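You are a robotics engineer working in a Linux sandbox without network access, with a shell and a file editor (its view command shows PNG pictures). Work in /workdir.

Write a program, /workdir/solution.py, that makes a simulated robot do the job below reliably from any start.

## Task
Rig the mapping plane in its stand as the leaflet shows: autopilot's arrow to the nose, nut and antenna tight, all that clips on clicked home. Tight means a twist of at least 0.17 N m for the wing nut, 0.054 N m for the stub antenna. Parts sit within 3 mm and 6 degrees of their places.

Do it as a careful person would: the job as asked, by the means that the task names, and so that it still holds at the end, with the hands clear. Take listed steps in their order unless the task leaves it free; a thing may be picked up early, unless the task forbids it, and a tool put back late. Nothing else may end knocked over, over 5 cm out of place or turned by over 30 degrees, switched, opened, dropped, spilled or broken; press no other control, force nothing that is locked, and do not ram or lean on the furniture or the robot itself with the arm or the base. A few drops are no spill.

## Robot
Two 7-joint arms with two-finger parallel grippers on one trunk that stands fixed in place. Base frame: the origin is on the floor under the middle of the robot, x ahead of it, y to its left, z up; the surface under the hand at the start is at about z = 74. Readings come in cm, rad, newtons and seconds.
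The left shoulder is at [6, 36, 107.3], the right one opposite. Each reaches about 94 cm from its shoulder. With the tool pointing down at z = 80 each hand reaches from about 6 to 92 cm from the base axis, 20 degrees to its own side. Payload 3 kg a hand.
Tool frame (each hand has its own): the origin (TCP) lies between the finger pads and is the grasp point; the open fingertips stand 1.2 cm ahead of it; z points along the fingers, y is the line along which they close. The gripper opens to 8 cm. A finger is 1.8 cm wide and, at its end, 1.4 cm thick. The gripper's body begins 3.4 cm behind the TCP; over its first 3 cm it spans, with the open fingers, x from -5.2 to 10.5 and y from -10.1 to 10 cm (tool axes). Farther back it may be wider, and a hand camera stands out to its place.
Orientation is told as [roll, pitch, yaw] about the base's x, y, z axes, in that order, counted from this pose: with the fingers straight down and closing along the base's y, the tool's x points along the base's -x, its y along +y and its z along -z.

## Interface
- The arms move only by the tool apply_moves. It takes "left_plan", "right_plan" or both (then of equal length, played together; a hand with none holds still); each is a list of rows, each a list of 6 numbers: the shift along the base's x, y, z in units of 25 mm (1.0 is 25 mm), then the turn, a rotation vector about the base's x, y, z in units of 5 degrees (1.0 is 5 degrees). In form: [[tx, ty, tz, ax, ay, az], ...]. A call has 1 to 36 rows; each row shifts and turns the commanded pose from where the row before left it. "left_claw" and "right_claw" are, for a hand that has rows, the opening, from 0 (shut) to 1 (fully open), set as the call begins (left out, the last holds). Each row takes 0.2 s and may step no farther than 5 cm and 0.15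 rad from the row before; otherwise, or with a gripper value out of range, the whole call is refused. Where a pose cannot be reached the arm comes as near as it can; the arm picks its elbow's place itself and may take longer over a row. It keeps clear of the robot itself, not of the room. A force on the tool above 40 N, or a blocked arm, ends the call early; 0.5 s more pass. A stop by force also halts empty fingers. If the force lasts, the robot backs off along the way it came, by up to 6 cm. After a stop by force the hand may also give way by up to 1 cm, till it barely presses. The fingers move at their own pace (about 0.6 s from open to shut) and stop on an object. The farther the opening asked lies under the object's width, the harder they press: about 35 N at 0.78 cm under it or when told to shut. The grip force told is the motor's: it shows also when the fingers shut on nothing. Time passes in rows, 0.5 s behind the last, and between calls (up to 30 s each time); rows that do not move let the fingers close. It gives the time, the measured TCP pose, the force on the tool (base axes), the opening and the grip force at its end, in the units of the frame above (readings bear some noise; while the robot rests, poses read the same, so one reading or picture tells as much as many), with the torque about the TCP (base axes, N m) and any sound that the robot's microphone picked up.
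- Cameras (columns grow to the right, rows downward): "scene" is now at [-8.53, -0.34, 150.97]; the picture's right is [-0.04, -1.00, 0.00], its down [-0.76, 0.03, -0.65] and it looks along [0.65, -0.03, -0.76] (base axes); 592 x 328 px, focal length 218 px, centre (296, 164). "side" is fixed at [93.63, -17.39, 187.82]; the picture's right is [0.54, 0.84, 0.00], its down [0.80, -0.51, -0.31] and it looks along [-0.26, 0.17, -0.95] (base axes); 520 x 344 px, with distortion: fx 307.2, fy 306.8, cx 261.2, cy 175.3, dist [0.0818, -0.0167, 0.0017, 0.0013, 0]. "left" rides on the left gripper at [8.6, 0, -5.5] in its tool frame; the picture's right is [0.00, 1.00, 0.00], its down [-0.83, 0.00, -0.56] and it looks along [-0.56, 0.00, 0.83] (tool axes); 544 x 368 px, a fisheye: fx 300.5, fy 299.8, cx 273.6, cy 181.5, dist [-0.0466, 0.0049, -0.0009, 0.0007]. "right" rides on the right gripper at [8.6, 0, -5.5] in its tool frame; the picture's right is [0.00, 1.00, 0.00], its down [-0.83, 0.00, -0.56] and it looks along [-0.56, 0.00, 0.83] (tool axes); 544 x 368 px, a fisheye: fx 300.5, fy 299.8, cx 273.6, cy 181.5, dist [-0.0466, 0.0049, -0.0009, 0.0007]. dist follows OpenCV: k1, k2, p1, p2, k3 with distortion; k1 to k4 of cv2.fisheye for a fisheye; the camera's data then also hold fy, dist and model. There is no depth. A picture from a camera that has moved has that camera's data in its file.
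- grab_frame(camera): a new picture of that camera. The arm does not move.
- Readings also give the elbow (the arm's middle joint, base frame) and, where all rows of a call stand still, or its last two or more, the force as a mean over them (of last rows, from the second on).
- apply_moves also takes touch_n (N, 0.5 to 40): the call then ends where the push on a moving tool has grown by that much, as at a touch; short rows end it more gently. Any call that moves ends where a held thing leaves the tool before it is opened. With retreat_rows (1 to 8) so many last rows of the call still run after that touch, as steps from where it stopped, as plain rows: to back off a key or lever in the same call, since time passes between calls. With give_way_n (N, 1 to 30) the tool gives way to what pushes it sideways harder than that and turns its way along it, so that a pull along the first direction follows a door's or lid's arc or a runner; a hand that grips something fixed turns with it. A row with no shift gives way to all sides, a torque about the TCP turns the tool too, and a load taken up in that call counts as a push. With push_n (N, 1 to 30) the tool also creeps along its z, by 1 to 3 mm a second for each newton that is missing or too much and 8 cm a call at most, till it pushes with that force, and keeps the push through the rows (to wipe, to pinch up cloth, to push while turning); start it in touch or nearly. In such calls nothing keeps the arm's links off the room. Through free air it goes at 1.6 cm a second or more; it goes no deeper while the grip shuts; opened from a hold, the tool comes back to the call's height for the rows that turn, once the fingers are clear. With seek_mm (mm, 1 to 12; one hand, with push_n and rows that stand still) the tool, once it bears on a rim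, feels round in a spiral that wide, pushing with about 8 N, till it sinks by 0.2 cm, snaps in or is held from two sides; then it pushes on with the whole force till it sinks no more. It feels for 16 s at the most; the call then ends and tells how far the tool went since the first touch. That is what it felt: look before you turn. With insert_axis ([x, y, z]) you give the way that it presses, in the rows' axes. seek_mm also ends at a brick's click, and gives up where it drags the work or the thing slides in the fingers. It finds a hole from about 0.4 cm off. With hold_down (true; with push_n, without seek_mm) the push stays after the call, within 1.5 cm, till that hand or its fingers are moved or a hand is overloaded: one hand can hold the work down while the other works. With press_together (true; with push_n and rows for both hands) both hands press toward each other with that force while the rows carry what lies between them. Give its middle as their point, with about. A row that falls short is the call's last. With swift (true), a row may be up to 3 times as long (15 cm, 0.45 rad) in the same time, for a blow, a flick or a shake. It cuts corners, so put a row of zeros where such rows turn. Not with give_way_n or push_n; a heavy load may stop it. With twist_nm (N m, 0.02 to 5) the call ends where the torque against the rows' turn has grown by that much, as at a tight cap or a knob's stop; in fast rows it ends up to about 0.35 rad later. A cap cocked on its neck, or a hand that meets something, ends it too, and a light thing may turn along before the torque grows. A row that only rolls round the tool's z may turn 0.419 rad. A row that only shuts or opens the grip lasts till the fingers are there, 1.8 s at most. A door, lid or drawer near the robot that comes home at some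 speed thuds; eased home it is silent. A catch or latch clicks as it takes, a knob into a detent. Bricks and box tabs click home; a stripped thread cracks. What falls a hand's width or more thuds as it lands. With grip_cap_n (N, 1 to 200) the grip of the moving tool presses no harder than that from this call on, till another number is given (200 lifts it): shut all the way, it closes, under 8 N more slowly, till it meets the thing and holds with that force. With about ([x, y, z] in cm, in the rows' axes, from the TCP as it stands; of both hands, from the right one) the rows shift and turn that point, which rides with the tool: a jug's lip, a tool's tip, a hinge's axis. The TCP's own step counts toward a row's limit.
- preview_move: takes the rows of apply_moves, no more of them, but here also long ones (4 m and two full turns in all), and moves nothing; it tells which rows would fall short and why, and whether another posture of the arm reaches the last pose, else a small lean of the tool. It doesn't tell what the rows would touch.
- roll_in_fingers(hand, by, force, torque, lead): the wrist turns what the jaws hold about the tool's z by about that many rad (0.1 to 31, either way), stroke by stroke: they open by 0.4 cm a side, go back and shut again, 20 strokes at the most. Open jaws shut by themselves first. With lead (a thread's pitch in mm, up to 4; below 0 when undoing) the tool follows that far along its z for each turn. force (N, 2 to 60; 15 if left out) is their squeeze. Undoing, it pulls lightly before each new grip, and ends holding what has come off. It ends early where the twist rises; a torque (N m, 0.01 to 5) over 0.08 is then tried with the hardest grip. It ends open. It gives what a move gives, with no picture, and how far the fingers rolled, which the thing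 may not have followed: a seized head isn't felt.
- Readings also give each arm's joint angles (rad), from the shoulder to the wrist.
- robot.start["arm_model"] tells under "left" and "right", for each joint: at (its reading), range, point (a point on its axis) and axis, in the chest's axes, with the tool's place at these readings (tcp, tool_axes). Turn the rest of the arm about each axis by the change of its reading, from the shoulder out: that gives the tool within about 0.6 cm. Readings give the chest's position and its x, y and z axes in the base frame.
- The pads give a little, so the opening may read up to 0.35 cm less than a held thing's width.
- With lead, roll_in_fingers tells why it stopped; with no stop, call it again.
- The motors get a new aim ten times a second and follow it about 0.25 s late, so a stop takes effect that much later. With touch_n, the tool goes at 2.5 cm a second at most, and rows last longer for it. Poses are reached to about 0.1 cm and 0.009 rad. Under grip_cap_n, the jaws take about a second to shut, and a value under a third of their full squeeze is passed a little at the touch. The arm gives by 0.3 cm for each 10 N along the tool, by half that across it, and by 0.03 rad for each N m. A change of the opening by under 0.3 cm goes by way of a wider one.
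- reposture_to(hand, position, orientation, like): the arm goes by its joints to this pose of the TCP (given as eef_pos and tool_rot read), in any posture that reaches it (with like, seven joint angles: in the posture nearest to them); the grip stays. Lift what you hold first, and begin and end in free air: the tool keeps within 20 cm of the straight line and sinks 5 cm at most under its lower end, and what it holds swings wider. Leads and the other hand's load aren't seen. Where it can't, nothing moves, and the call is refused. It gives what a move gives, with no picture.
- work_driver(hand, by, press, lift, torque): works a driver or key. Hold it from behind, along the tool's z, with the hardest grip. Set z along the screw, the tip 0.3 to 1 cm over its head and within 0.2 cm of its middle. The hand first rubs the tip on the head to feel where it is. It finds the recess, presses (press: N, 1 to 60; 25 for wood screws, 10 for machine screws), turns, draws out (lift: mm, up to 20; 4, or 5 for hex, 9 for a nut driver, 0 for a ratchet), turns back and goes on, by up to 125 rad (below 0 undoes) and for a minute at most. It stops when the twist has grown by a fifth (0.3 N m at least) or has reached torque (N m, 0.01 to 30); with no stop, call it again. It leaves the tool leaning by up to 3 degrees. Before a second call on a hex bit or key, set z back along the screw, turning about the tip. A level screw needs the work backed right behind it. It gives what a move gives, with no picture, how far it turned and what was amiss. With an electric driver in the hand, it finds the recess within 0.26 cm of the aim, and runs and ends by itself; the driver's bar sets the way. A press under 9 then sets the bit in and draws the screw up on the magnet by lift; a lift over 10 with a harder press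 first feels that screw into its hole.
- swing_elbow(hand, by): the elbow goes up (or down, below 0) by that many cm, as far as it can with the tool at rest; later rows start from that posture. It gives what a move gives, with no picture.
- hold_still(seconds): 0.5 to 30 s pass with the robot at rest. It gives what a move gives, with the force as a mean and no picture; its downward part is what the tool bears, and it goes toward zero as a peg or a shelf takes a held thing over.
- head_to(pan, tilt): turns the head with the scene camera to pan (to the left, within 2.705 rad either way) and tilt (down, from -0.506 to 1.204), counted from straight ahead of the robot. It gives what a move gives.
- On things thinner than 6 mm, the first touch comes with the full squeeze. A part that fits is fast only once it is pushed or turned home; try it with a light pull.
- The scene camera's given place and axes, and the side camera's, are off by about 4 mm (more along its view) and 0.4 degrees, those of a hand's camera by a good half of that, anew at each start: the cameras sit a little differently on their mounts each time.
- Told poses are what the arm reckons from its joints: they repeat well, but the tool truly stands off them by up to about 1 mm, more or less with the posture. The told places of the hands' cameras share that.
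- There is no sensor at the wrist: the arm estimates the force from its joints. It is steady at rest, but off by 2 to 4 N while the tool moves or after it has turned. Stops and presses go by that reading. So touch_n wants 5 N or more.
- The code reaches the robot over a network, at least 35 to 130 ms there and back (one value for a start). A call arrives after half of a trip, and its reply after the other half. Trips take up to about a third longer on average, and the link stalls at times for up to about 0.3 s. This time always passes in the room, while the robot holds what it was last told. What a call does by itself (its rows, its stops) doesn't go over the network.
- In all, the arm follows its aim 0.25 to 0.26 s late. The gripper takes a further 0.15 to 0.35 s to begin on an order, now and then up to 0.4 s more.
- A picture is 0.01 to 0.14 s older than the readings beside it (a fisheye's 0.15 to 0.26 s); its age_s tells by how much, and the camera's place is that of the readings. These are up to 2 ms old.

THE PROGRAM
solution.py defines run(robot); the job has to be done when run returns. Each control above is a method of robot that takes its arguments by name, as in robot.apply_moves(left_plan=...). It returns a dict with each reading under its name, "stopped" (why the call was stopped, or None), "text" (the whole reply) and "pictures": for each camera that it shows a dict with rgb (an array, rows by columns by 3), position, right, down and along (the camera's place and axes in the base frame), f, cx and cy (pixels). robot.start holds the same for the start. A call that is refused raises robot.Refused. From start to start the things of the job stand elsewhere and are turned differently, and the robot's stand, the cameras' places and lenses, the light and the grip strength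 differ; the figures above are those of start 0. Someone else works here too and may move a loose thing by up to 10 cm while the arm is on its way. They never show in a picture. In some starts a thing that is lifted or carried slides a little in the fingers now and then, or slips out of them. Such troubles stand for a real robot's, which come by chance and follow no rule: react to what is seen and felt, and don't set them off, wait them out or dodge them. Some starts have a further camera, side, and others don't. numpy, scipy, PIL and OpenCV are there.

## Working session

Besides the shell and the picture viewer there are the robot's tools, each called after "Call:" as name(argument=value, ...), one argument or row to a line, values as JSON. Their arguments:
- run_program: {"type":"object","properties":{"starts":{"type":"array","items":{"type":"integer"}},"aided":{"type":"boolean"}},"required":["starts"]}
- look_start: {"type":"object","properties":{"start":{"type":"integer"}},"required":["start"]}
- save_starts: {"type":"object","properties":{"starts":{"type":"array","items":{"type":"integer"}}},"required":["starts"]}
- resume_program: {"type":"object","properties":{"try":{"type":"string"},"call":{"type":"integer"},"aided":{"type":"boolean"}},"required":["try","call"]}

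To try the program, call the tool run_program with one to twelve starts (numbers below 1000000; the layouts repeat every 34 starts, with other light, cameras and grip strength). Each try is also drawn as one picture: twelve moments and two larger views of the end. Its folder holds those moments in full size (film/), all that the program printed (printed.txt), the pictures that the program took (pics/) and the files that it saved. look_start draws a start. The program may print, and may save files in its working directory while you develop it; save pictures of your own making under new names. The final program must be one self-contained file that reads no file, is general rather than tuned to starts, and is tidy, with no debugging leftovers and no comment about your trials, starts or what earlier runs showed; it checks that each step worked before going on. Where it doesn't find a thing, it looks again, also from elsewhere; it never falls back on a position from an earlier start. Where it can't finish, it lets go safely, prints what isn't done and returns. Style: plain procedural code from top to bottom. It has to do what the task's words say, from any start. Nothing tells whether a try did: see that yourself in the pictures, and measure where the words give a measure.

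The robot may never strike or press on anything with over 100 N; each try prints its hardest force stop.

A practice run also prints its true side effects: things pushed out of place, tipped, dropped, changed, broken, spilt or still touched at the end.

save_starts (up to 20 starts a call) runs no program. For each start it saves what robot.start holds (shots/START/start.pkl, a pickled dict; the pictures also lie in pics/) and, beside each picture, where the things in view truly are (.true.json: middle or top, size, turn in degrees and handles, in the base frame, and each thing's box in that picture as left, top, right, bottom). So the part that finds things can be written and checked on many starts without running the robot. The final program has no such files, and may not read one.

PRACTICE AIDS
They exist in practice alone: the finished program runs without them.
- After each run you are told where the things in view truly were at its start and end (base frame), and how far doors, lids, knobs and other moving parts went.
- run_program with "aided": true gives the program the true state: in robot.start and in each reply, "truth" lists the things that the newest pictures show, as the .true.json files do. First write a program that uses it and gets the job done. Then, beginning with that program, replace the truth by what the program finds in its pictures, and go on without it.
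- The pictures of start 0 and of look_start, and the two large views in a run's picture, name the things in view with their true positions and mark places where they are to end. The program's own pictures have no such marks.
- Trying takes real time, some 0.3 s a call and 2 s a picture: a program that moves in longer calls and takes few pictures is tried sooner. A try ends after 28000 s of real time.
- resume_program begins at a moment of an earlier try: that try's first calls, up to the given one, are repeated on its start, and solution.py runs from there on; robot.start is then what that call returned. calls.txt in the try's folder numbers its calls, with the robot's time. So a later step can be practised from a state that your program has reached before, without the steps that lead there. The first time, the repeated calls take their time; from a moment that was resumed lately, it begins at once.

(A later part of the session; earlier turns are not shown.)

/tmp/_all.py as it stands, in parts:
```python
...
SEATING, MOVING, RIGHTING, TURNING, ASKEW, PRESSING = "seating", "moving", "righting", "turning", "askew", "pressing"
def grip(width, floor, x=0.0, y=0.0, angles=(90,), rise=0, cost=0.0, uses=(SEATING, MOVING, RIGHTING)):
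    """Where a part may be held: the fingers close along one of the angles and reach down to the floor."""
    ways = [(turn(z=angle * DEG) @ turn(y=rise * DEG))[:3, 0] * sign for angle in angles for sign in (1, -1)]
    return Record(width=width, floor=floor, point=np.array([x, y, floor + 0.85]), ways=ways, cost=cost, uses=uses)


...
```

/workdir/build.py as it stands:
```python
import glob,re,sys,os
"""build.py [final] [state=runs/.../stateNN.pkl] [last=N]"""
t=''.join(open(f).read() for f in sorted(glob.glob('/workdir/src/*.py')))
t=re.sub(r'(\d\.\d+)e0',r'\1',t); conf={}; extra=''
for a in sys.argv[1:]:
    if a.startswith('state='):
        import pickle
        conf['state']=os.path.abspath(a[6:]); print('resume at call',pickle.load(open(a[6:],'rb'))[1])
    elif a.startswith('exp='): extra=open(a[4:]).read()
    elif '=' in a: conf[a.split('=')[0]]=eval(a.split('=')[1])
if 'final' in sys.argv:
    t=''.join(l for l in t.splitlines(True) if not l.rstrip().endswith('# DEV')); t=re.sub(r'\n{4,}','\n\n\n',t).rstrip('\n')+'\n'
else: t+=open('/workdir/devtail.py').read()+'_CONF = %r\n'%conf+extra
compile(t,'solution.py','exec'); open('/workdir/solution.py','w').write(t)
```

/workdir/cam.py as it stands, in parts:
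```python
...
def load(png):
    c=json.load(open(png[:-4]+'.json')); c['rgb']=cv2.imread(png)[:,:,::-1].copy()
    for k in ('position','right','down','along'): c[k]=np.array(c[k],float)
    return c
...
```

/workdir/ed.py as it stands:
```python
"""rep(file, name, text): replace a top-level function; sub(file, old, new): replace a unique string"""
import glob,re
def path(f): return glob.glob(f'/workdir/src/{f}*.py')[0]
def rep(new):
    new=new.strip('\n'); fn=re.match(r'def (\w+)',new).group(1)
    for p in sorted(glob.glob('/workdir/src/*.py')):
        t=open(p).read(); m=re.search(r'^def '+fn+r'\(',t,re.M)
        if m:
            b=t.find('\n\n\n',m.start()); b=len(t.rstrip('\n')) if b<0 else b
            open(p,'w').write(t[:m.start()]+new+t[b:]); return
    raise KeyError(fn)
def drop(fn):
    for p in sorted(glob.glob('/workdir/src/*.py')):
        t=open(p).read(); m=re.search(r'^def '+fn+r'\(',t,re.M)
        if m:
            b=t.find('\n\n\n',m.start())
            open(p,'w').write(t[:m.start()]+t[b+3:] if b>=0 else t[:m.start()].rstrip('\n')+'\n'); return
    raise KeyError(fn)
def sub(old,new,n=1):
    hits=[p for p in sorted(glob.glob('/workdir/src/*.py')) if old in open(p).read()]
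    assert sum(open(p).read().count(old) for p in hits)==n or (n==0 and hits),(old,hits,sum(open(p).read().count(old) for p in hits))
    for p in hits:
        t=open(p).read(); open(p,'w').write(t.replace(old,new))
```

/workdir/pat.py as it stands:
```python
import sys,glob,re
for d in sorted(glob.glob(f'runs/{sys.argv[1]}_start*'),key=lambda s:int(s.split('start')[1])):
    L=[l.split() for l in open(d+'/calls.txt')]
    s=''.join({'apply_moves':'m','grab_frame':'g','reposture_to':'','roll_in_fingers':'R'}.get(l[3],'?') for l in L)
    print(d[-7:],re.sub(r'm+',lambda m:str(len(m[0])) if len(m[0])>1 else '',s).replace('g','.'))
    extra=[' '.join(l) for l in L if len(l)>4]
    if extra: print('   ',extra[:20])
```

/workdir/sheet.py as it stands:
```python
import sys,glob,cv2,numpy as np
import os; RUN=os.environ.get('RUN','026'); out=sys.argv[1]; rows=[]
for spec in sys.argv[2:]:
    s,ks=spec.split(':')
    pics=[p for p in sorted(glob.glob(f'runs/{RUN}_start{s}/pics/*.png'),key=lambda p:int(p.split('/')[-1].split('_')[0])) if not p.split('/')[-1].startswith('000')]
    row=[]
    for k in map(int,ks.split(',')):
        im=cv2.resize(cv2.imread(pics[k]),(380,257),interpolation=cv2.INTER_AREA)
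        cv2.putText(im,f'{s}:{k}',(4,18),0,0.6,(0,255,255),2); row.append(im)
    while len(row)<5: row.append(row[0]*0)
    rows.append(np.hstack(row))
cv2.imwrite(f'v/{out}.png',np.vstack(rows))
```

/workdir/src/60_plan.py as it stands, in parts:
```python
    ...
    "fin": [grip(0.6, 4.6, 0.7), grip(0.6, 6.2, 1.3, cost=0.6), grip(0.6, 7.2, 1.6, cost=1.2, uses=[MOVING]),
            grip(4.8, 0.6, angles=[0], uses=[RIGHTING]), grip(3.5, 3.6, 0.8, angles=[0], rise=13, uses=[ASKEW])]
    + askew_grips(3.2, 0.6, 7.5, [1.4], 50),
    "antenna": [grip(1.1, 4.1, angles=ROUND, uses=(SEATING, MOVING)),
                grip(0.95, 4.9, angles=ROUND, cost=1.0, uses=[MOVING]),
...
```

View /workdir/v/a1.png

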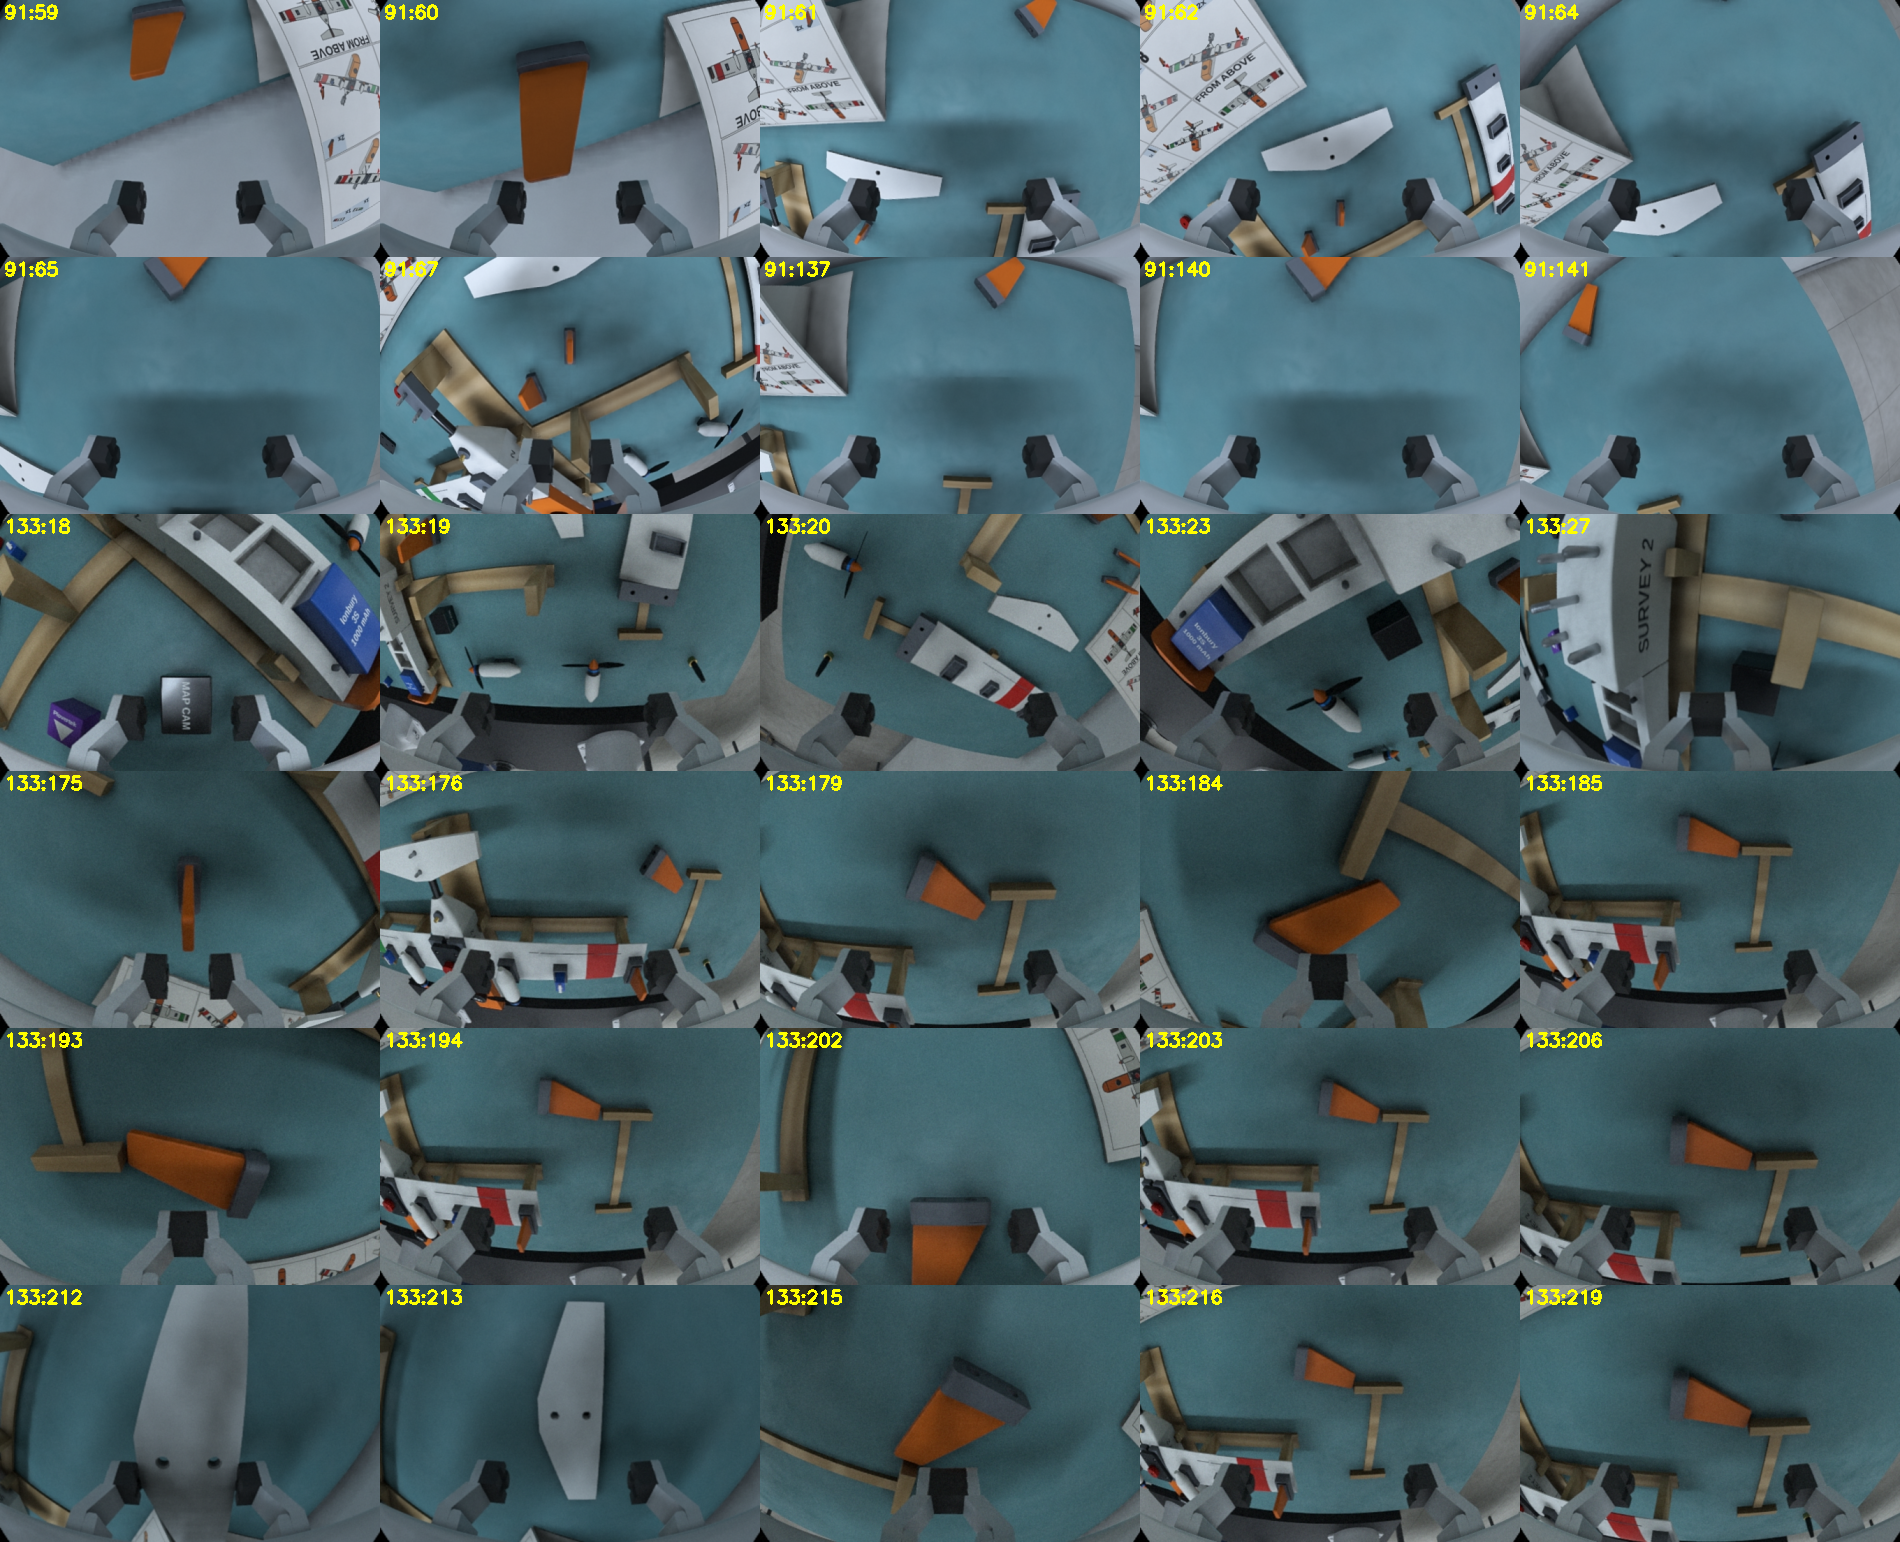

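```bash
cd /workdir && cat > solution.py <<'E'
def show(tag, r):
    fin=[t for t in r.get("truth",[]) if "fin" in str(t.get("name"))]
    print(tag, r["clock"], r["right_eef_pos"], r["right_tool_rot"], r["right_force"], r["right_gripper_width"], r["right_grip_force"], r["stopped"], [l for l in r["text"].splitlines() if l.startswith("heard")], fin)
def run(robot):
    show("start", robot.start)
    robot.grab_frame(camera="right")
    show("soft", robot.apply_moves(right_plan=[[0]*6]*7, right_claw=0, grip_cap_n=4))
    robot.grab_frame(camera="right")
    show("wait", robot.apply_moves(right_plan=[[0]*6]*3))
    show("10", robot.apply_moves(right_plan=[[0]*6]*3, right_claw=0, grip_cap_n=10))
    robot.grab_frame(camera="right")
    show("full", robot.apply_moves(right_plan=[[0]*6]*3, right_claw=0, grip_cap_n=200))
    robot.grab_frame(camera="right")
E
```

```text
(no output)
```

Call:
resume_program(
  try="034_start91",
  call=196,
)

```text
start 91: the program ran to its end; ended at 350 s after 8 calls; force stops 0; side effects: none; picture: runs/035_start91/film.png
truly, at the start (base frame, cm): plane battery middle [70.6, 18.7, 75.7], turned -27.0 degrees; mapping camera middle [45.3, 44.6, 75.7], turned 26.0 degrees; autopilot middle [45.9, 34.4, 75.6], turned 42.0 degrees; red-banded wing middle [68.1, -33.2, 76.0], turned 178.0 degrees; wing servo middle [47.6, 26.5, 75.4], turned -165.0 degrees; green-banded wing middle [74.4, 49.0, 76.1], turned 15.0 degrees; wing servo middle [41.2, 18.7, 75.4], turned 140.0 degrees; wing clamp middle [79.3, 47.9, 74.4], turned 11.0 degrees; tailplane middle [83.6, -8.5, 74.4], turned -100.0 degrees; bay hatch middle [54.7, 24.3, 75.6], turned 174.0 degrees; gps puck middle [60.1, 45.6, 74.7], turned -91.0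 degrees; wing nut middle [83.9, 21.8, 74.7], turned 145.0 degrees; tail fin middle [92.2, -18.9, 78.1], turned 162.0 degrees; stub antenna middle [61.1, -17.1, 77.0], turned 134.0 degrees; motor pod middle [50.7, -4.0, 75.7], turned -82.0 degrees; motor pod middle [50.4, -19.5, 75.7], turned -42.0 degrees
truly, at the end (base frame, cm): plane battery middle [49.8, 10.1, 80.1], turned -90.0 degrees; mapping camera middle [54.5, 10.0, 80.1], turned 90.0 degrees; autopilot middle [58.1, 10.1, 80.0], turned -90.0 degrees; red-banded wing middle [68.1, -33.2, 76.0], turned 178.0 degrees; wing servo middle [47.6, 26.5, 75.4], turned -165.0 degrees; green-banded wing middle [65.4, 24.3, 83.7], turned -90.0 degrees; wing servo middle [41.2, 18.7, 75.4], turned 140.0 degrees; wing clamp middle [79.3, 47.9, 74.4], turned 11.0 degrees; tailplane middle [83.6, -8.5, 74.4], turned -100.0 degrees; bay hatch middle [53.4, 10.1, 81.9], turned 89.0 degrees; gps puck middle [53.4, 10.1, 83.4], turned -174.0 degrees; wing nut middle [83.9, 21.8, 74.7], turned 145.0 degrees; tail fin middle [93.8, -21.5, 74.7], turned -93.0 degrees; stub antenna middle [61.1, -17.1, 77.0], turned 134.0 degrees; motor pod middle [50.7, -4.0, 75.7], turned -82.0 degrees; motor pod middle [50.4, -19.5, 75.7], turned -42.0 degrees
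start 343.4 [91.77, -19.52, 79.29] [0.265, -0.515, -0.459] [0.5, -1.5, 1.1] 4.88 0.1 None [] []
soft 346.6 [91.77, -19.6, 79.25] [0.269, -0.519, -0.461] [-0.1, -0.8, -0.5] 2.64 0.1 stopped in row 7 (right hand): the held thing left the tool; the commanded pose is now the measured one [] []
wait 347.8 [91.76, -19.61, 79.22] [0.269, -0.519, -0.461] [-0.4, -0.5, -0.7] 0.69 0.1 None [] []
10 349.0 [91.76, -19.61, 79.22] [0.269, -0.519, -0.461] [-0.6, -0.5, -1.1] 0.0 0.7 None [] []
full 350.2 [91.76, -19.61, 79.22] [0.269, -0.519, -0.461] [-0.4, -0.5, -0.8] 0.0 0.7 None [] []
```

```bash
cd /workdir && ls runs/035_start91/pics; RUN=035 python sheet.py a1 91:0,1,2,3 ; grep -n '"fin"' -A4 src/20_models.py | head -20; grep -n '"winglet"' -A3 src/20_models.py | head; grep -h -A8 -E "^pick (fin|winglet).*ASKEW" runs/0[12]*/log.txt | grep -E "^pick|claw=0.0 " | cut -c1-150
```

```text
231_right.json
231_right.png
233_right.json
233_right.png
236_right.json
236_right.png
238_right.json
238_right.png
171:          "winglet": winglet_shape(), "fin": fin_shape(), "tailplane": tailplane_shape(),
172-          "antenna": antenna_shape(), "finger": finger_shape()}
171:          "winglet": winglet_shape(), "fin": fin_shape(), "tailplane": tailplane_shape(),
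172-          "antenna": antenna_shape(), "finger": finger_shape()}
pick winglet right cost -1.20 [1.50 0.00 4.75] w 1.41 ASKEW tilt 0.23 to [39.62 26.01 74.00] lean 0.23 0.00
pick fin right cost 0.93 [1.40 0.00 7.25] w 2.52 ASKEW tilt 30.00 to [83.96 -47.80 74.00] lean 0.24 0.00
pick winglet left cost -1.21 [1.50 0.00 4.75] w 1.41 ASKEW tilt 8.00 to [69.62 52.00 74.00] lean 0.28 0.00
pick winglet right cost -0.04 [1.50 0.00 4.71] w 0.80 ASKEW tilt 10.15 to [45.62 15.96 74.00] lean 0.21 0.00
pick winglet left cost -1.15 [1.50 0.00 4.75] w 0.93 ASKEW tilt 0.04 to [81.97 41.62 74.00] lean 0.09 0.00
  #112 202s l 2 claw=0.0 [67.35 -3.97 79.00] F [-0.8 0.4 0.8] w 0.42 G40
pick winglet right cost -0.95 [1.50 0.00 4.75] w 0.93 ASKEW tilt 0.12 to [47.62 24.01 74.00] lean 0.12 0.00
pick winglet right cost 1.40 [1.50 0.00 4.63] w 1.70 ASKEW tilt 10.11 to [47.62 23.99 74.00] lean 0.13 0.00
pick winglet right cost -0.10 [1.50 0.00 4.75] w 1.93 ASKEW tilt 16.00 to [83.97 -35.62 74.00] lean 0.12 0.00
  #89 141s r 2 claw=0.0 [72.26 -6.74 79.53] F [0.1 -1.0 -0.3] w 0.41 G43
pick winglet right cost 0.12 [1.50 0.00 4.58] w 2.23 ASKEW tilt 9.95 to [45.62 18.09 74.00] lean 0.07 0.00
  #110 180s r 2 claw=0.0 [76.71 -11.91 78.82] F [0.3 -0.8 -0.2] w 0.46 G21
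pick winglet left cost -1.28 [1.50 0.00 4.75] w 1.93 ASKEW tilt 0.06 to [61.63 43.88 74.00] lean 0.08 0.00
  #200 334s l 2 claw=0.0 [70.77 -4.69 79.05] F [-0.2 0.6 0.8] w 0.42 G45
pick winglet right cost 1.20 [1.50 0.00 4.63] w 1.70 ASKEW tilt 10.13 to [45.62 23.99 74.20] lean 0.13 0.00
  #167 310s r 2 claw=0.0 [78.79 -1.18 78.91] F [-1.4 -0.9 2.1] w 0.44 G33
pick winglet left cost -1.26 [1.50 0.00 4.75] w 0.93 ASKEW tilt 0.07 to [77.65 41.84 74.20] lean 0.07 0.00
  #172 296s l 2 claw=0.0 [67.33 -3.97 79.23] F [-0.7 -0.2 -0.1] w 0.43 G25
pick winglet right cost -1.17 [1.50 0.00 4.75] w 1.41 ASKEW tilt 0.20 to [45.62 26.01 74.20] lean 0.21 0.00
pick winglet right cost -0.20 [1.50 0.00 4.66] w 1.08 ASKEW tilt 21.42 to [44.28 15.74 74.20] lean 0.12 0.00
  #110 179s r 2 claw=0.0 [76.69 -11.98 79.04] F [1.7 0.7 0.5] w 0.43 G38
pick winglet left cost -1.07 [1.50 0.00 4.75] w 0.93 ASKEW tilt 0.01 to [63.62 32.04 74.20] lean 0.10 0.00
  #55 83s l 2 claw=0.0 [67.27 -4.13 79.05] F [1.1 0.2 -0.4] w 0.47 G25
pick winglet left cost -1.15 [1.50 0.00 4.75] w 0.93 ASKEW tilt 0.08 to [81.96 41.62 74.20] lean 0.13 0.00
  #88 169s l 2 claw=0.0 [67.32 -4.00 79.24] F [0.3 1.7 1.2] w 0.47 G25
```

View /workdir/v/a1.png

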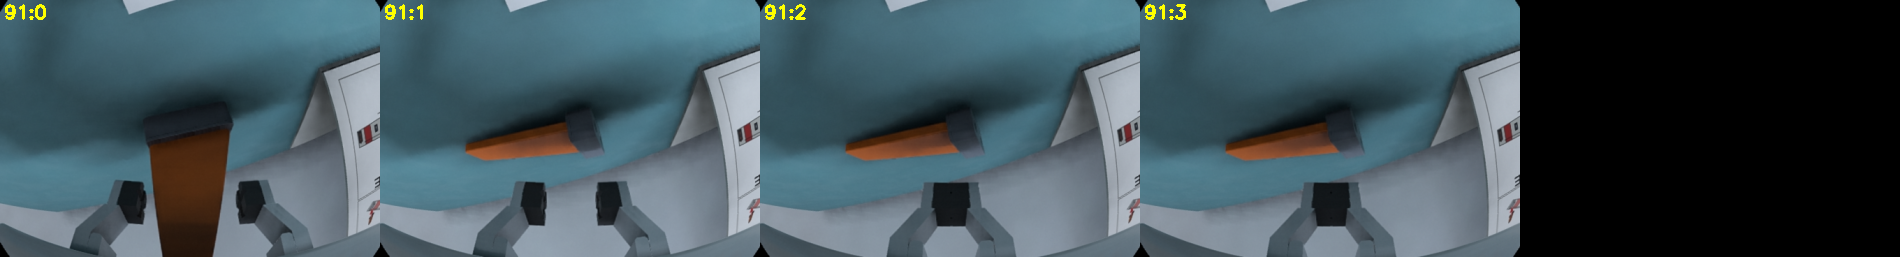

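```bash
cd /workdir && python - <<'E'
from ed import *
sub('''            grip(4.8, 0.6, angles=[0], uses=[RIGHTING]), grip(3.5, 3.6, 0.8, angles=[0], rise=13, uses=[ASKEW])]
''','''            grip(4.8, 0.6, angles=[0], uses=[RIGHTING]),
            grip(3.5, 3.6, 0.8, angles=[0], rise=13, cost=8.0, uses=[ASKEW])]
''')
E
grep -n "def fin_shape" -A8 src/20_models.py; python pat.py 034 | grep 197; sed -n '/ 1274.9 s/,/ 1345/p' runs/034_start197/calls.txt | head -40 | awk '{printf "%s:%s:%s  ", $1,$2,substr($4,1,2)} END{print ""}'; RUN=034 python sheet.py a1 197:153,154,155,156,157 197:96,97,98,99,102 197:108,111,116,117,118 197:39,40,41,62,63
```

```text
137:def fin_shape():
138-    foot, top = 1.39e0, 8.10e0
139-    return blade_shape(rounded(2.38e0, 0.89e0, 0.40e0, (0, foot)),
140-                       [(-2.05e0, foot), (2.24e0, foot), (2.78e0, top), (0.62e0, top)], 0.30e0)
141-
142-
143-def tailplane_shape():
144-    top = 0.8
145-    edge = [(-2.55e0, 1.39e0), (-0.24e0, 8.8), (2.46e0, 8.8)]
tart197 ............2..4..7...4..7.2..4.5...4..7...4.5...6.5...10.2..4..7.2..4..7.2..4..7.2..4.5...10...4.5...4.5...4.5...4..7...4..7.2..4..3RRR4R2...4..7...4.7..........4.5.......4.7.......4..7...4..7.2..4..7.2..4..7.2..4.5...4..7...6..6.4..4.5...4..7...4..3RR4R2.
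583:1274.9:gr  584:1276.9:ap  585:1277.0:gr  586:1278.7:ap  587:1279.9:ap  588:1284.3:ap  589:1291.2:ap  590:1293.1:ap  591:1294.7:ap  592:1294.8:gr  593:1304.2:ap  594:1305.9:ap  595:1306.7:ap  596:1307.7:ap  597:1307.8:gr  598:1309.5:ap  599:1309.6:gr  600:1312.3:ap  601:1313.7:ap  602:1314.9:ap  603:1319.0:ap  604:1319.1:gr  605:1320.4:ap  606:1322.8:ap  607:1325.4:ap  608:1326.6:ap  609:1328.2:ap  610:1328.3:gr  611:1331.1:ap  612:1332.8:re  613:1332.9:gr  614:1334.6:ap  615:1334.7:gr  616:1337.4:ap  617:1339.0:ap  618:1340.2:ap  619:1344.9:ap  620:1345.1:gr  
```

View /workdir/v/a1.png

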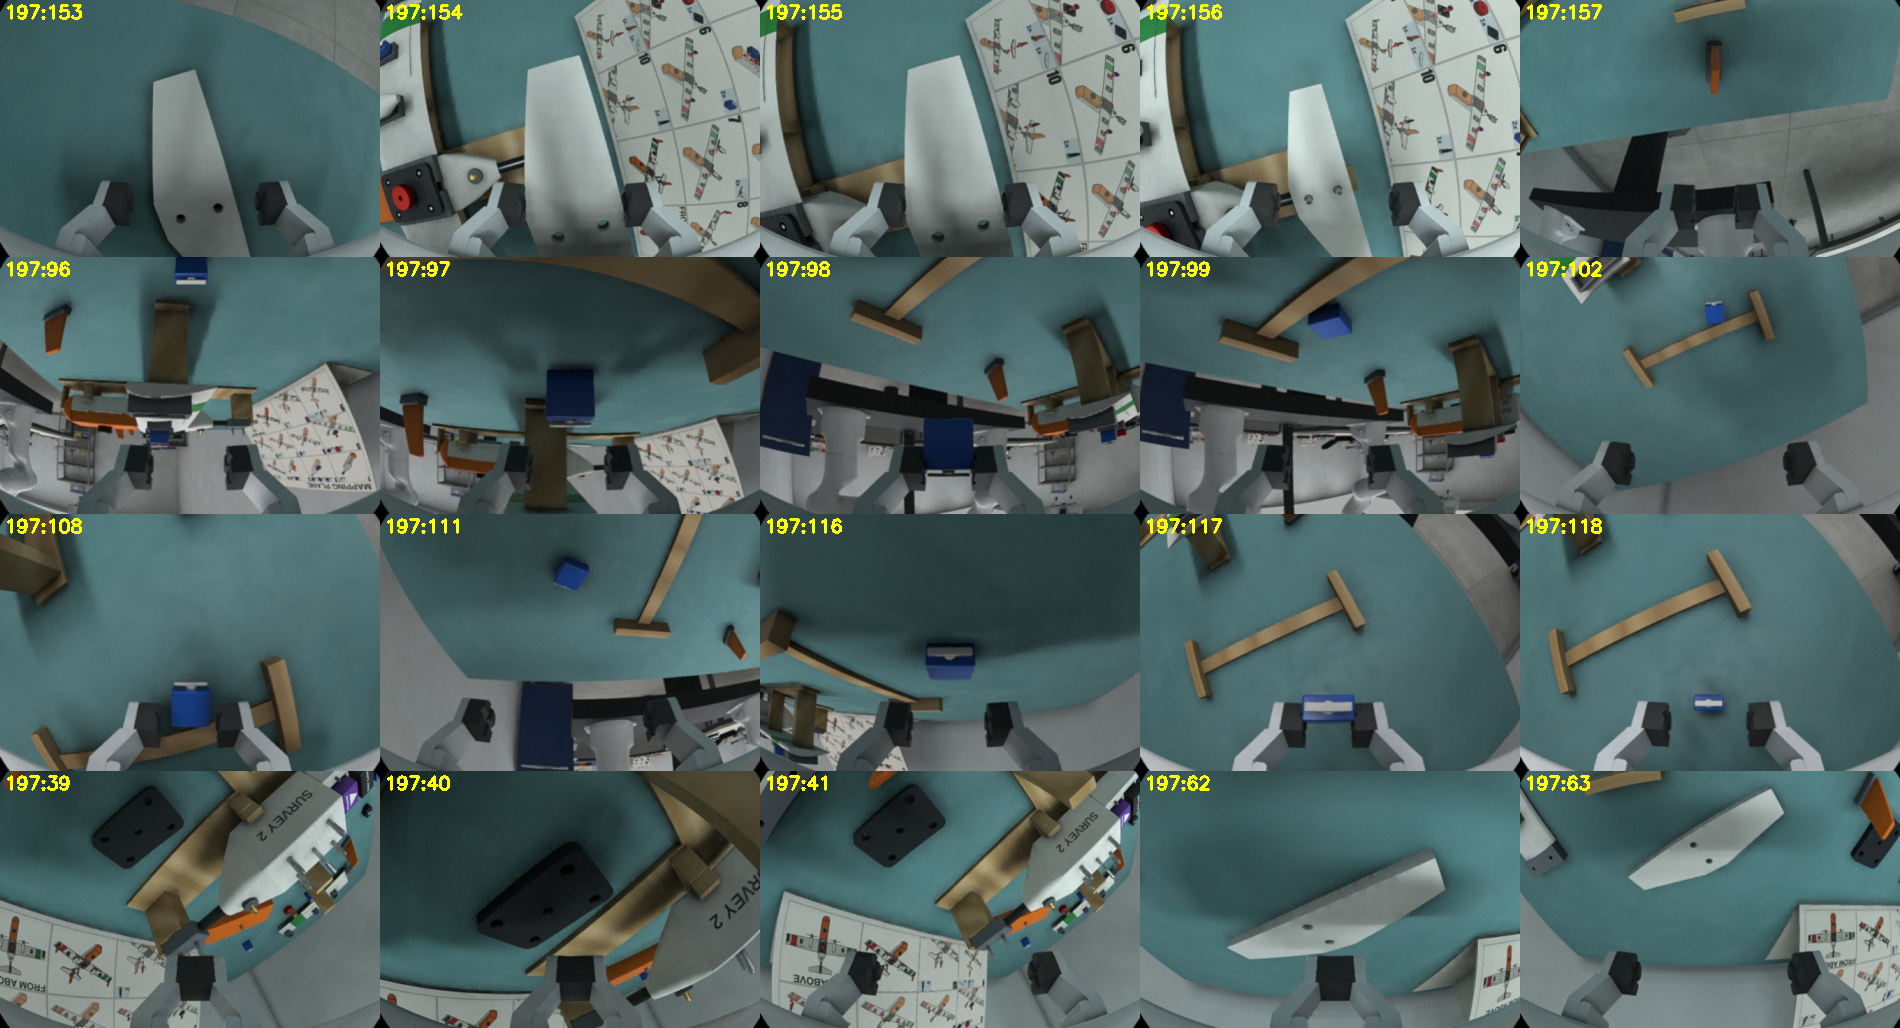

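```bash
cd /workdir && cat fl.py; grep -B12 -A14 " 890.1 s grab" runs/034_start197/calls.txt | awk '{printf "%s:%s:%s  ", $1,$2,substr($4,1,2)} END{print ""}'; python - <<'E'
import glob,json,numpy as np
from scipy.spatial.transform import Rotation
pics=[p for p in sorted(glob.glob('runs/034_start197/pics/*.png'),key=lambda p:int(p.split('/')[-1].split('_')[0])) if not p.split('/')[-1].startswith('000')]
M=np.eye(4); M[:3,3]=[8.6,0,-5.5]; M[:3,:3]=Rotation.from_matrix(np.transpose([[0,1,0],[-.83,0,-.56],[-.56,0,.83]])).as_matrix()
for k in range(88,120):
    j=json.load(open(pics[k][:-3]+'json')); C=np.eye(4); C[:3,3]=j['position']; C[:3,:3]=np.transpose([j[a] for a in ('right','down','along')]); T=C@np.linalg.inv(M)
    print(k,pics[k][-13:],T[:3,3].round(1),T[:3,2].round(2))
E
```

```text
"""offline replay of a final-build run's pictures"""
from sim import *
import json,dev
exec(re.search(r'def survey\(\):.*?\n\n\n',source(),re.S)[0].replace('def survey','def survey0'),vars(dev))
def picviews(name):
    out=[]
    for p in sorted(glob.glob(f'/workdir/runs/{name}/pics/*.png'),key=lambda p:int(p.split('/')[-1].split('_')[0])):
        if p.split('/')[-1].startswith('000'): continue
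        c=json.load(open(p[:-3]+'json')); told=shift(*c['position']); told[:3,:3]=Rotation.from_matrix(np.transpose([c[a] for a in ('right','down','along')])).as_matrix()
        im=np.ascontiguousarray(cv2.imread(p)[:,:,::-1])
        out.append(Record(hand=p[:-4].split('_')[-1],image=im,table=table_colour(im),told=told,pose=told,load=[],lens=[float(c[n]) for n in ('f','fy','cx','cy')]+c['dist'],fingers=finger_poses(8.0)))
    return out
def replay(name):
    V=picviews(name); S=[(53, 0, 24, 8), (53, 21, 24, 6), (72, 18, 8, 4), (75, 0, 8, 8), (72, -18, 8, 7), (53, -21, 24, 3)]
    for h in HANDS:
        own=[v for v in V if v.hand==h]
        M=np.mean([inverse(shift(x,y+SIDE[h]*26,job.table+32)@turn(y=p*DEG)@DOWN)@v.told for v,(x,y,p,o) in zip(own,S)],0); M[:3,:3]=Rotation.from_matrix(M[:3,:3]).as_matrix()
        for v in own: v.tool=v.told@inverse(M)
        for v,s in zip(own,S): v.fingers=finger_poses(s[3])
    dev.sweep=lambda st:list(V[:12]) if len(st)==6 else []
    dev.survey0()
    for v in V: v.pose=v.tool@job.mount[v.hand]
    return V
if __name__=='__main__':
    V=replay(sys.argv[1])
    for t in job.things: print(t.kind,None if t.pose is None else middle_of(t).round(1),DEBUG.get(t.kind,[])[:4])
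366:871.5:ap  367:873.0:ap  368:874.6:ap  369:874.7:gr  370:880.0:ap  371:880.1:gr  372:881.9:ap  373:882.1:gr  374:883.9:ap  375:885.4:ap  376:886.6:ap  377:890.0:ap  378:890.1:gr  379:891.5:ap  380:893.9:ap  381:895.5:ap  382:896.6:ap  383:898.0:ap  384:899.4:ap  385:901.1:ap  386:901.2:gr  387:904.1:ap  388:904.2:gr  389:908.7:ap  390:908.9:gr  391:913.4:ap  392:915.2:re  
88 /372_left.png [70.3 -0.  94.1] [-0.03 -0.01 -1.  ]
89 /374_left.png [70.3  0.  89.4] [-0.03 -0.01 -1.  ]
90 /393_left.png [70.5 -0.1 93.3] [-0.01 -0.   -1.  ]
91 /395_left.png [91.8 32.9 88.5] [ 0.39 -0.11 -0.91]
92 /397_left.png [91.8 33.1 79. ] [ 0.39 -0.1  -0.91]
93 /403_left.png [69.9 16.3 94.4] [-0.42  0.01 -0.91]
94 /405_left.png [70.1 16.4 89.6] [-0.52  0.   -0.85]
95 /414_left.png [70.1 16.6 93.5] [-0.53 -0.   -0.85]
96 /416_left.png [71.1 32.5 88.5] [ 0.09 -0.59 -0.81]
97 /418_left.png [71.2 32.5 79. ] [ 0.09 -0.59 -0.81]
98 /423_left.png [66.1 40.2 86.8] [-0.46 -0.37 -0.81]
99 /431_left.png [66.3 40.2 84. ] [-0.51 -0.41 -0.76]
100 /433_left.png [66.5 40.1 95.9] [-0. -0. -1.]
101 /435_left.png [65.7 40.4 95.9] [-0.   -0.01 -1.  ]
102 /439_left.png [65.8 39.4 95.9] [-0.  0. -1.]
103 /442_left.png [65.8 38.5 87.4] [-0.35 -0.   -0.94]
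104 /444_left.png [64.4 39.7 87.4] [-0.   -0.35 -0.94]
105 /446_left.png [62.  38.3 84.1] [ 0.01 -0.01 -1.  ]
106 /449_left.png [64.6 35.9 84.1] [-0.01  0.   -1.  ]
107 /451_left.png [64.4 38.5 87.5] [-0.21 -0.45 -0.87]
108 /453_left.png [64.4 38.4 78. ] [-0.21 -0.45 -0.87]
109 /458_left.png [66.3 50.  85.8] [-0.45  0.21 -0.87]
110 /465_left.png [66.3 50.  82.6] [-0.45  0.21 -0.87]
111 /468_left.png [67.4 50.1 87.6] [-0.34 -0.01 -0.94]
112 /470_left.png [66.  51.2 87.6] [-0.   -0.35 -0.94]
113 /473_left.png [63.6 49.8 84.4] [ 0.  0. -1.]
114 /475_left.png [66.3 47.5 84.4] [-0.  0. -1.]
115 /478_left.png [66.1 50.  87.6] [ 0.46 -0.21 -0.86]
116 /480_left.png [66.1 49.9 78.1] [ 0.46 -0.21 -0.86]
117 /485_left.png [66.3 50.5 85.9] [-0.37 -0.63 -0.68]
118 /494_left.png [66.5 50.9 82.5] [-0.37 -0.63 -0.68]
119 /496_left.png [67.4 49.9 88.3] [-0.35 -0.   -0.94]
```

```bash
cd /workdir && python build.py final && wc solution.py && awk 'length>120' solution.py | head; grep -nE "DEV|note\(|DEBUG" solution.py | head; diff solution.py final_034.py
```

```text
  2290  13809 111698 solution.py
1208,1209c1208
<             grip(4.8, 0.6, angles=[0], uses=[RIGHTING]),
<             grip(3.5, 3.6, 0.8, angles=[0], rise=13, cost=8.0, uses=[ASKEW])]
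---
>             grip(4.8, 0.6, angles=[0], uses=[RIGHTING]), grip(3.5, 3.6, 0.8, angles=[0], rise=13, uses=[ASKEW])]
```

```bash
cd /workdir && wc -l src/* && cat src/00_head* && cat src/90_run*
```

```text
    21 src/00_head.py
   199 src/10_geom.py
   172 src/20_models.py
   197 src/30_edges.py
   276 src/40_search.py
   162 src/50_arms.py
   556 src/60_plan.py
    62 src/70_job.py
   204 src/75_look.py
   359 src/80_handle.py
   114 src/90_run.py
  2322 total
"""Rig the mapping plane in its stand, in the order of the leaflet.

Every thing on the table has a model made of convex solids. The hand cameras
find the things by colour and fit the models to the edges in the pictures. A
planner picks a hand and a grip that clear everything else, each part is
measured in the fingers and against its seat before it goes in, and each seat
is checked afterwards. Lengths are in cm, angles in rad, poses are 4 x 4
matrices.
"""
import contextlib
import functools
import itertools
import re
from types import SimpleNamespace as Record

import cv2
import numpy as np
from scipy.spatial import ConvexHull, KDTree
from scipy.spatial.transform import Rotation

cv2.setNumThreads(1)


# ---------------------------------------------------------------- the job

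def move_aside(part):
    """Take one step toward having the part upright and easy to get at; tells whether there was one."""
    part.moves += 1
    part, plan = clearing_plan(part) or (part, None)
    if hasattr(plan, "way"):
        slide(part, plan)
    elif plan:
        pick_up(part, plan)
        set_down(plan.goal)
        part.staged = True
    return plan is not None


def lay_bare(part):
    """Take off again what shuts a fallen part in, if that is not fast yet; tells whether it came off."""
    wing = min((kind for kind, _ in WINGS), key=lambda kind: length(middle_of(thing_called(kind)) - middle_of(part)))
    covers = [thing_called(kind) for kind in {"clamp": [wing], "nut": ["clamp", wing], "fin": ["tailplane"]}[part.kind]]
    if part.laid_bare or not would_be_shut_in(part, covers[-1].step):
        return False
    for cover_part in covers:
        plan = aside_plan(cover_part, poses_of(cover_part))
        if not plan:
            raise Trouble(f"the {part.kind} is shut in by the {cover_part.kind}")
        note("TAKE OFF", cover_part.kind)  # DEV
        cover_part.seated, cover_part.staged = False, True
        pick_up(cover_part, plan)
        set_down(plan.goal)
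    part.laid_bare, part.staged, part.moves = True, False, 0
    return True


def part_for(number):
    """The part for this step; of two alike, the one farther left goes to the left wing."""
    alike = [thing for thing in job.things if thing.kind == STEPS[number].kind and not thing.seated]
    alike.sort(key=lambda thing: np.inf if thing.pose is None else -thing.pose[1, 3])
    for later, thing in enumerate(alike):
        thing.step = number + later
    return alike[0]


def advance(number):
    """Do the next thing that this step needs."""
    for thing in job.things:
        if thing.pose is None and thing.last_seen is not None:
            search(thing)
    part = part_for(number)
    if part.pose is None:
        uncover(part)
        return
    for other in loose_parts():
        in_danger = other is not part and not other.staged and other.moves < 6 and would_be_shut_in(other, number)
        if in_danger and move_aside(other):
            return
    plans = seat_plans(part, part.pose, poses_of(part))
    if not plans and len(job.bad_spots) > 2 and part.kind in ("clamp", "nut", "fin") and lay_bare(part):
        return
    if (not plans or plans[0].cost > 4.5 and not part.staged) and move_aside(part):
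        return
    if not plans:
        lose(part)
        raise Trouble(f"there is no way to get at the {part.kind}")
    put_in(STEPS[number], part, plans[0])


def steps_left():
    return sorted(set(range(len(STEPS))) - {thing.step for thing in job.things if thing.seated})


def rig(number):
    """Carry out one step of the leaflet, trying again where something goes wrong."""
    troubles, job.bad_spots = [], []
    for _ in range(40):
        try:
            advance(steps_left()[0])
        except Trouble as trouble:
            note("TROUBLE", trouble)  # DEV
            troubles.append(str(trouble))
            job.bad_spots.append(tool_pose(job.hand))
            let_go()
        if number not in steps_left():
            return
        if len(troubles) > 11:
            break
    raise Hopeless(troubles[-1] if troubles else f"the {STEPS[number].kind} cannot be brought to its seat")


def begin(robot):
    job.robot, job.now = robot, dict(robot.start)
    chest = shift(*job.now["chest position"])
    chest[:3, :3] = np.transpose(job.now["chest axes"])
    for hand in HANDS:
        arm = {name: np.array(values, float) for name, values in job.now["arm_model"][hand].items()}
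        tool = shift(*arm["tcp"])
        tool[:3, :3] = Rotation.from_matrix(arm["tool_axes"].T).as_matrix()
        job.arms[hand] = Record(chest=chest, tool=tool, at=arm["at"], ranges=arm["range"], points=arm["point"],
                                axes=arm["axis"] / length(arm["axis"])[:, None])
        job.aim[hand], job.opening[hand] = tool_pose(hand), WIDEST
    survey()


def run(robot):
    try:
        begin(robot)
        for number in range(len(STEPS)):
            rig(number)
        print("The plane is rigged.")
    except (Trouble, Hopeless) as reason:
        print(f"Stopped: {reason}. Not done:", ", ".join(STEPS[number].kind for number in steps_left()))
    with contextlib.suppress(Trouble):
        park(job.hand)
```

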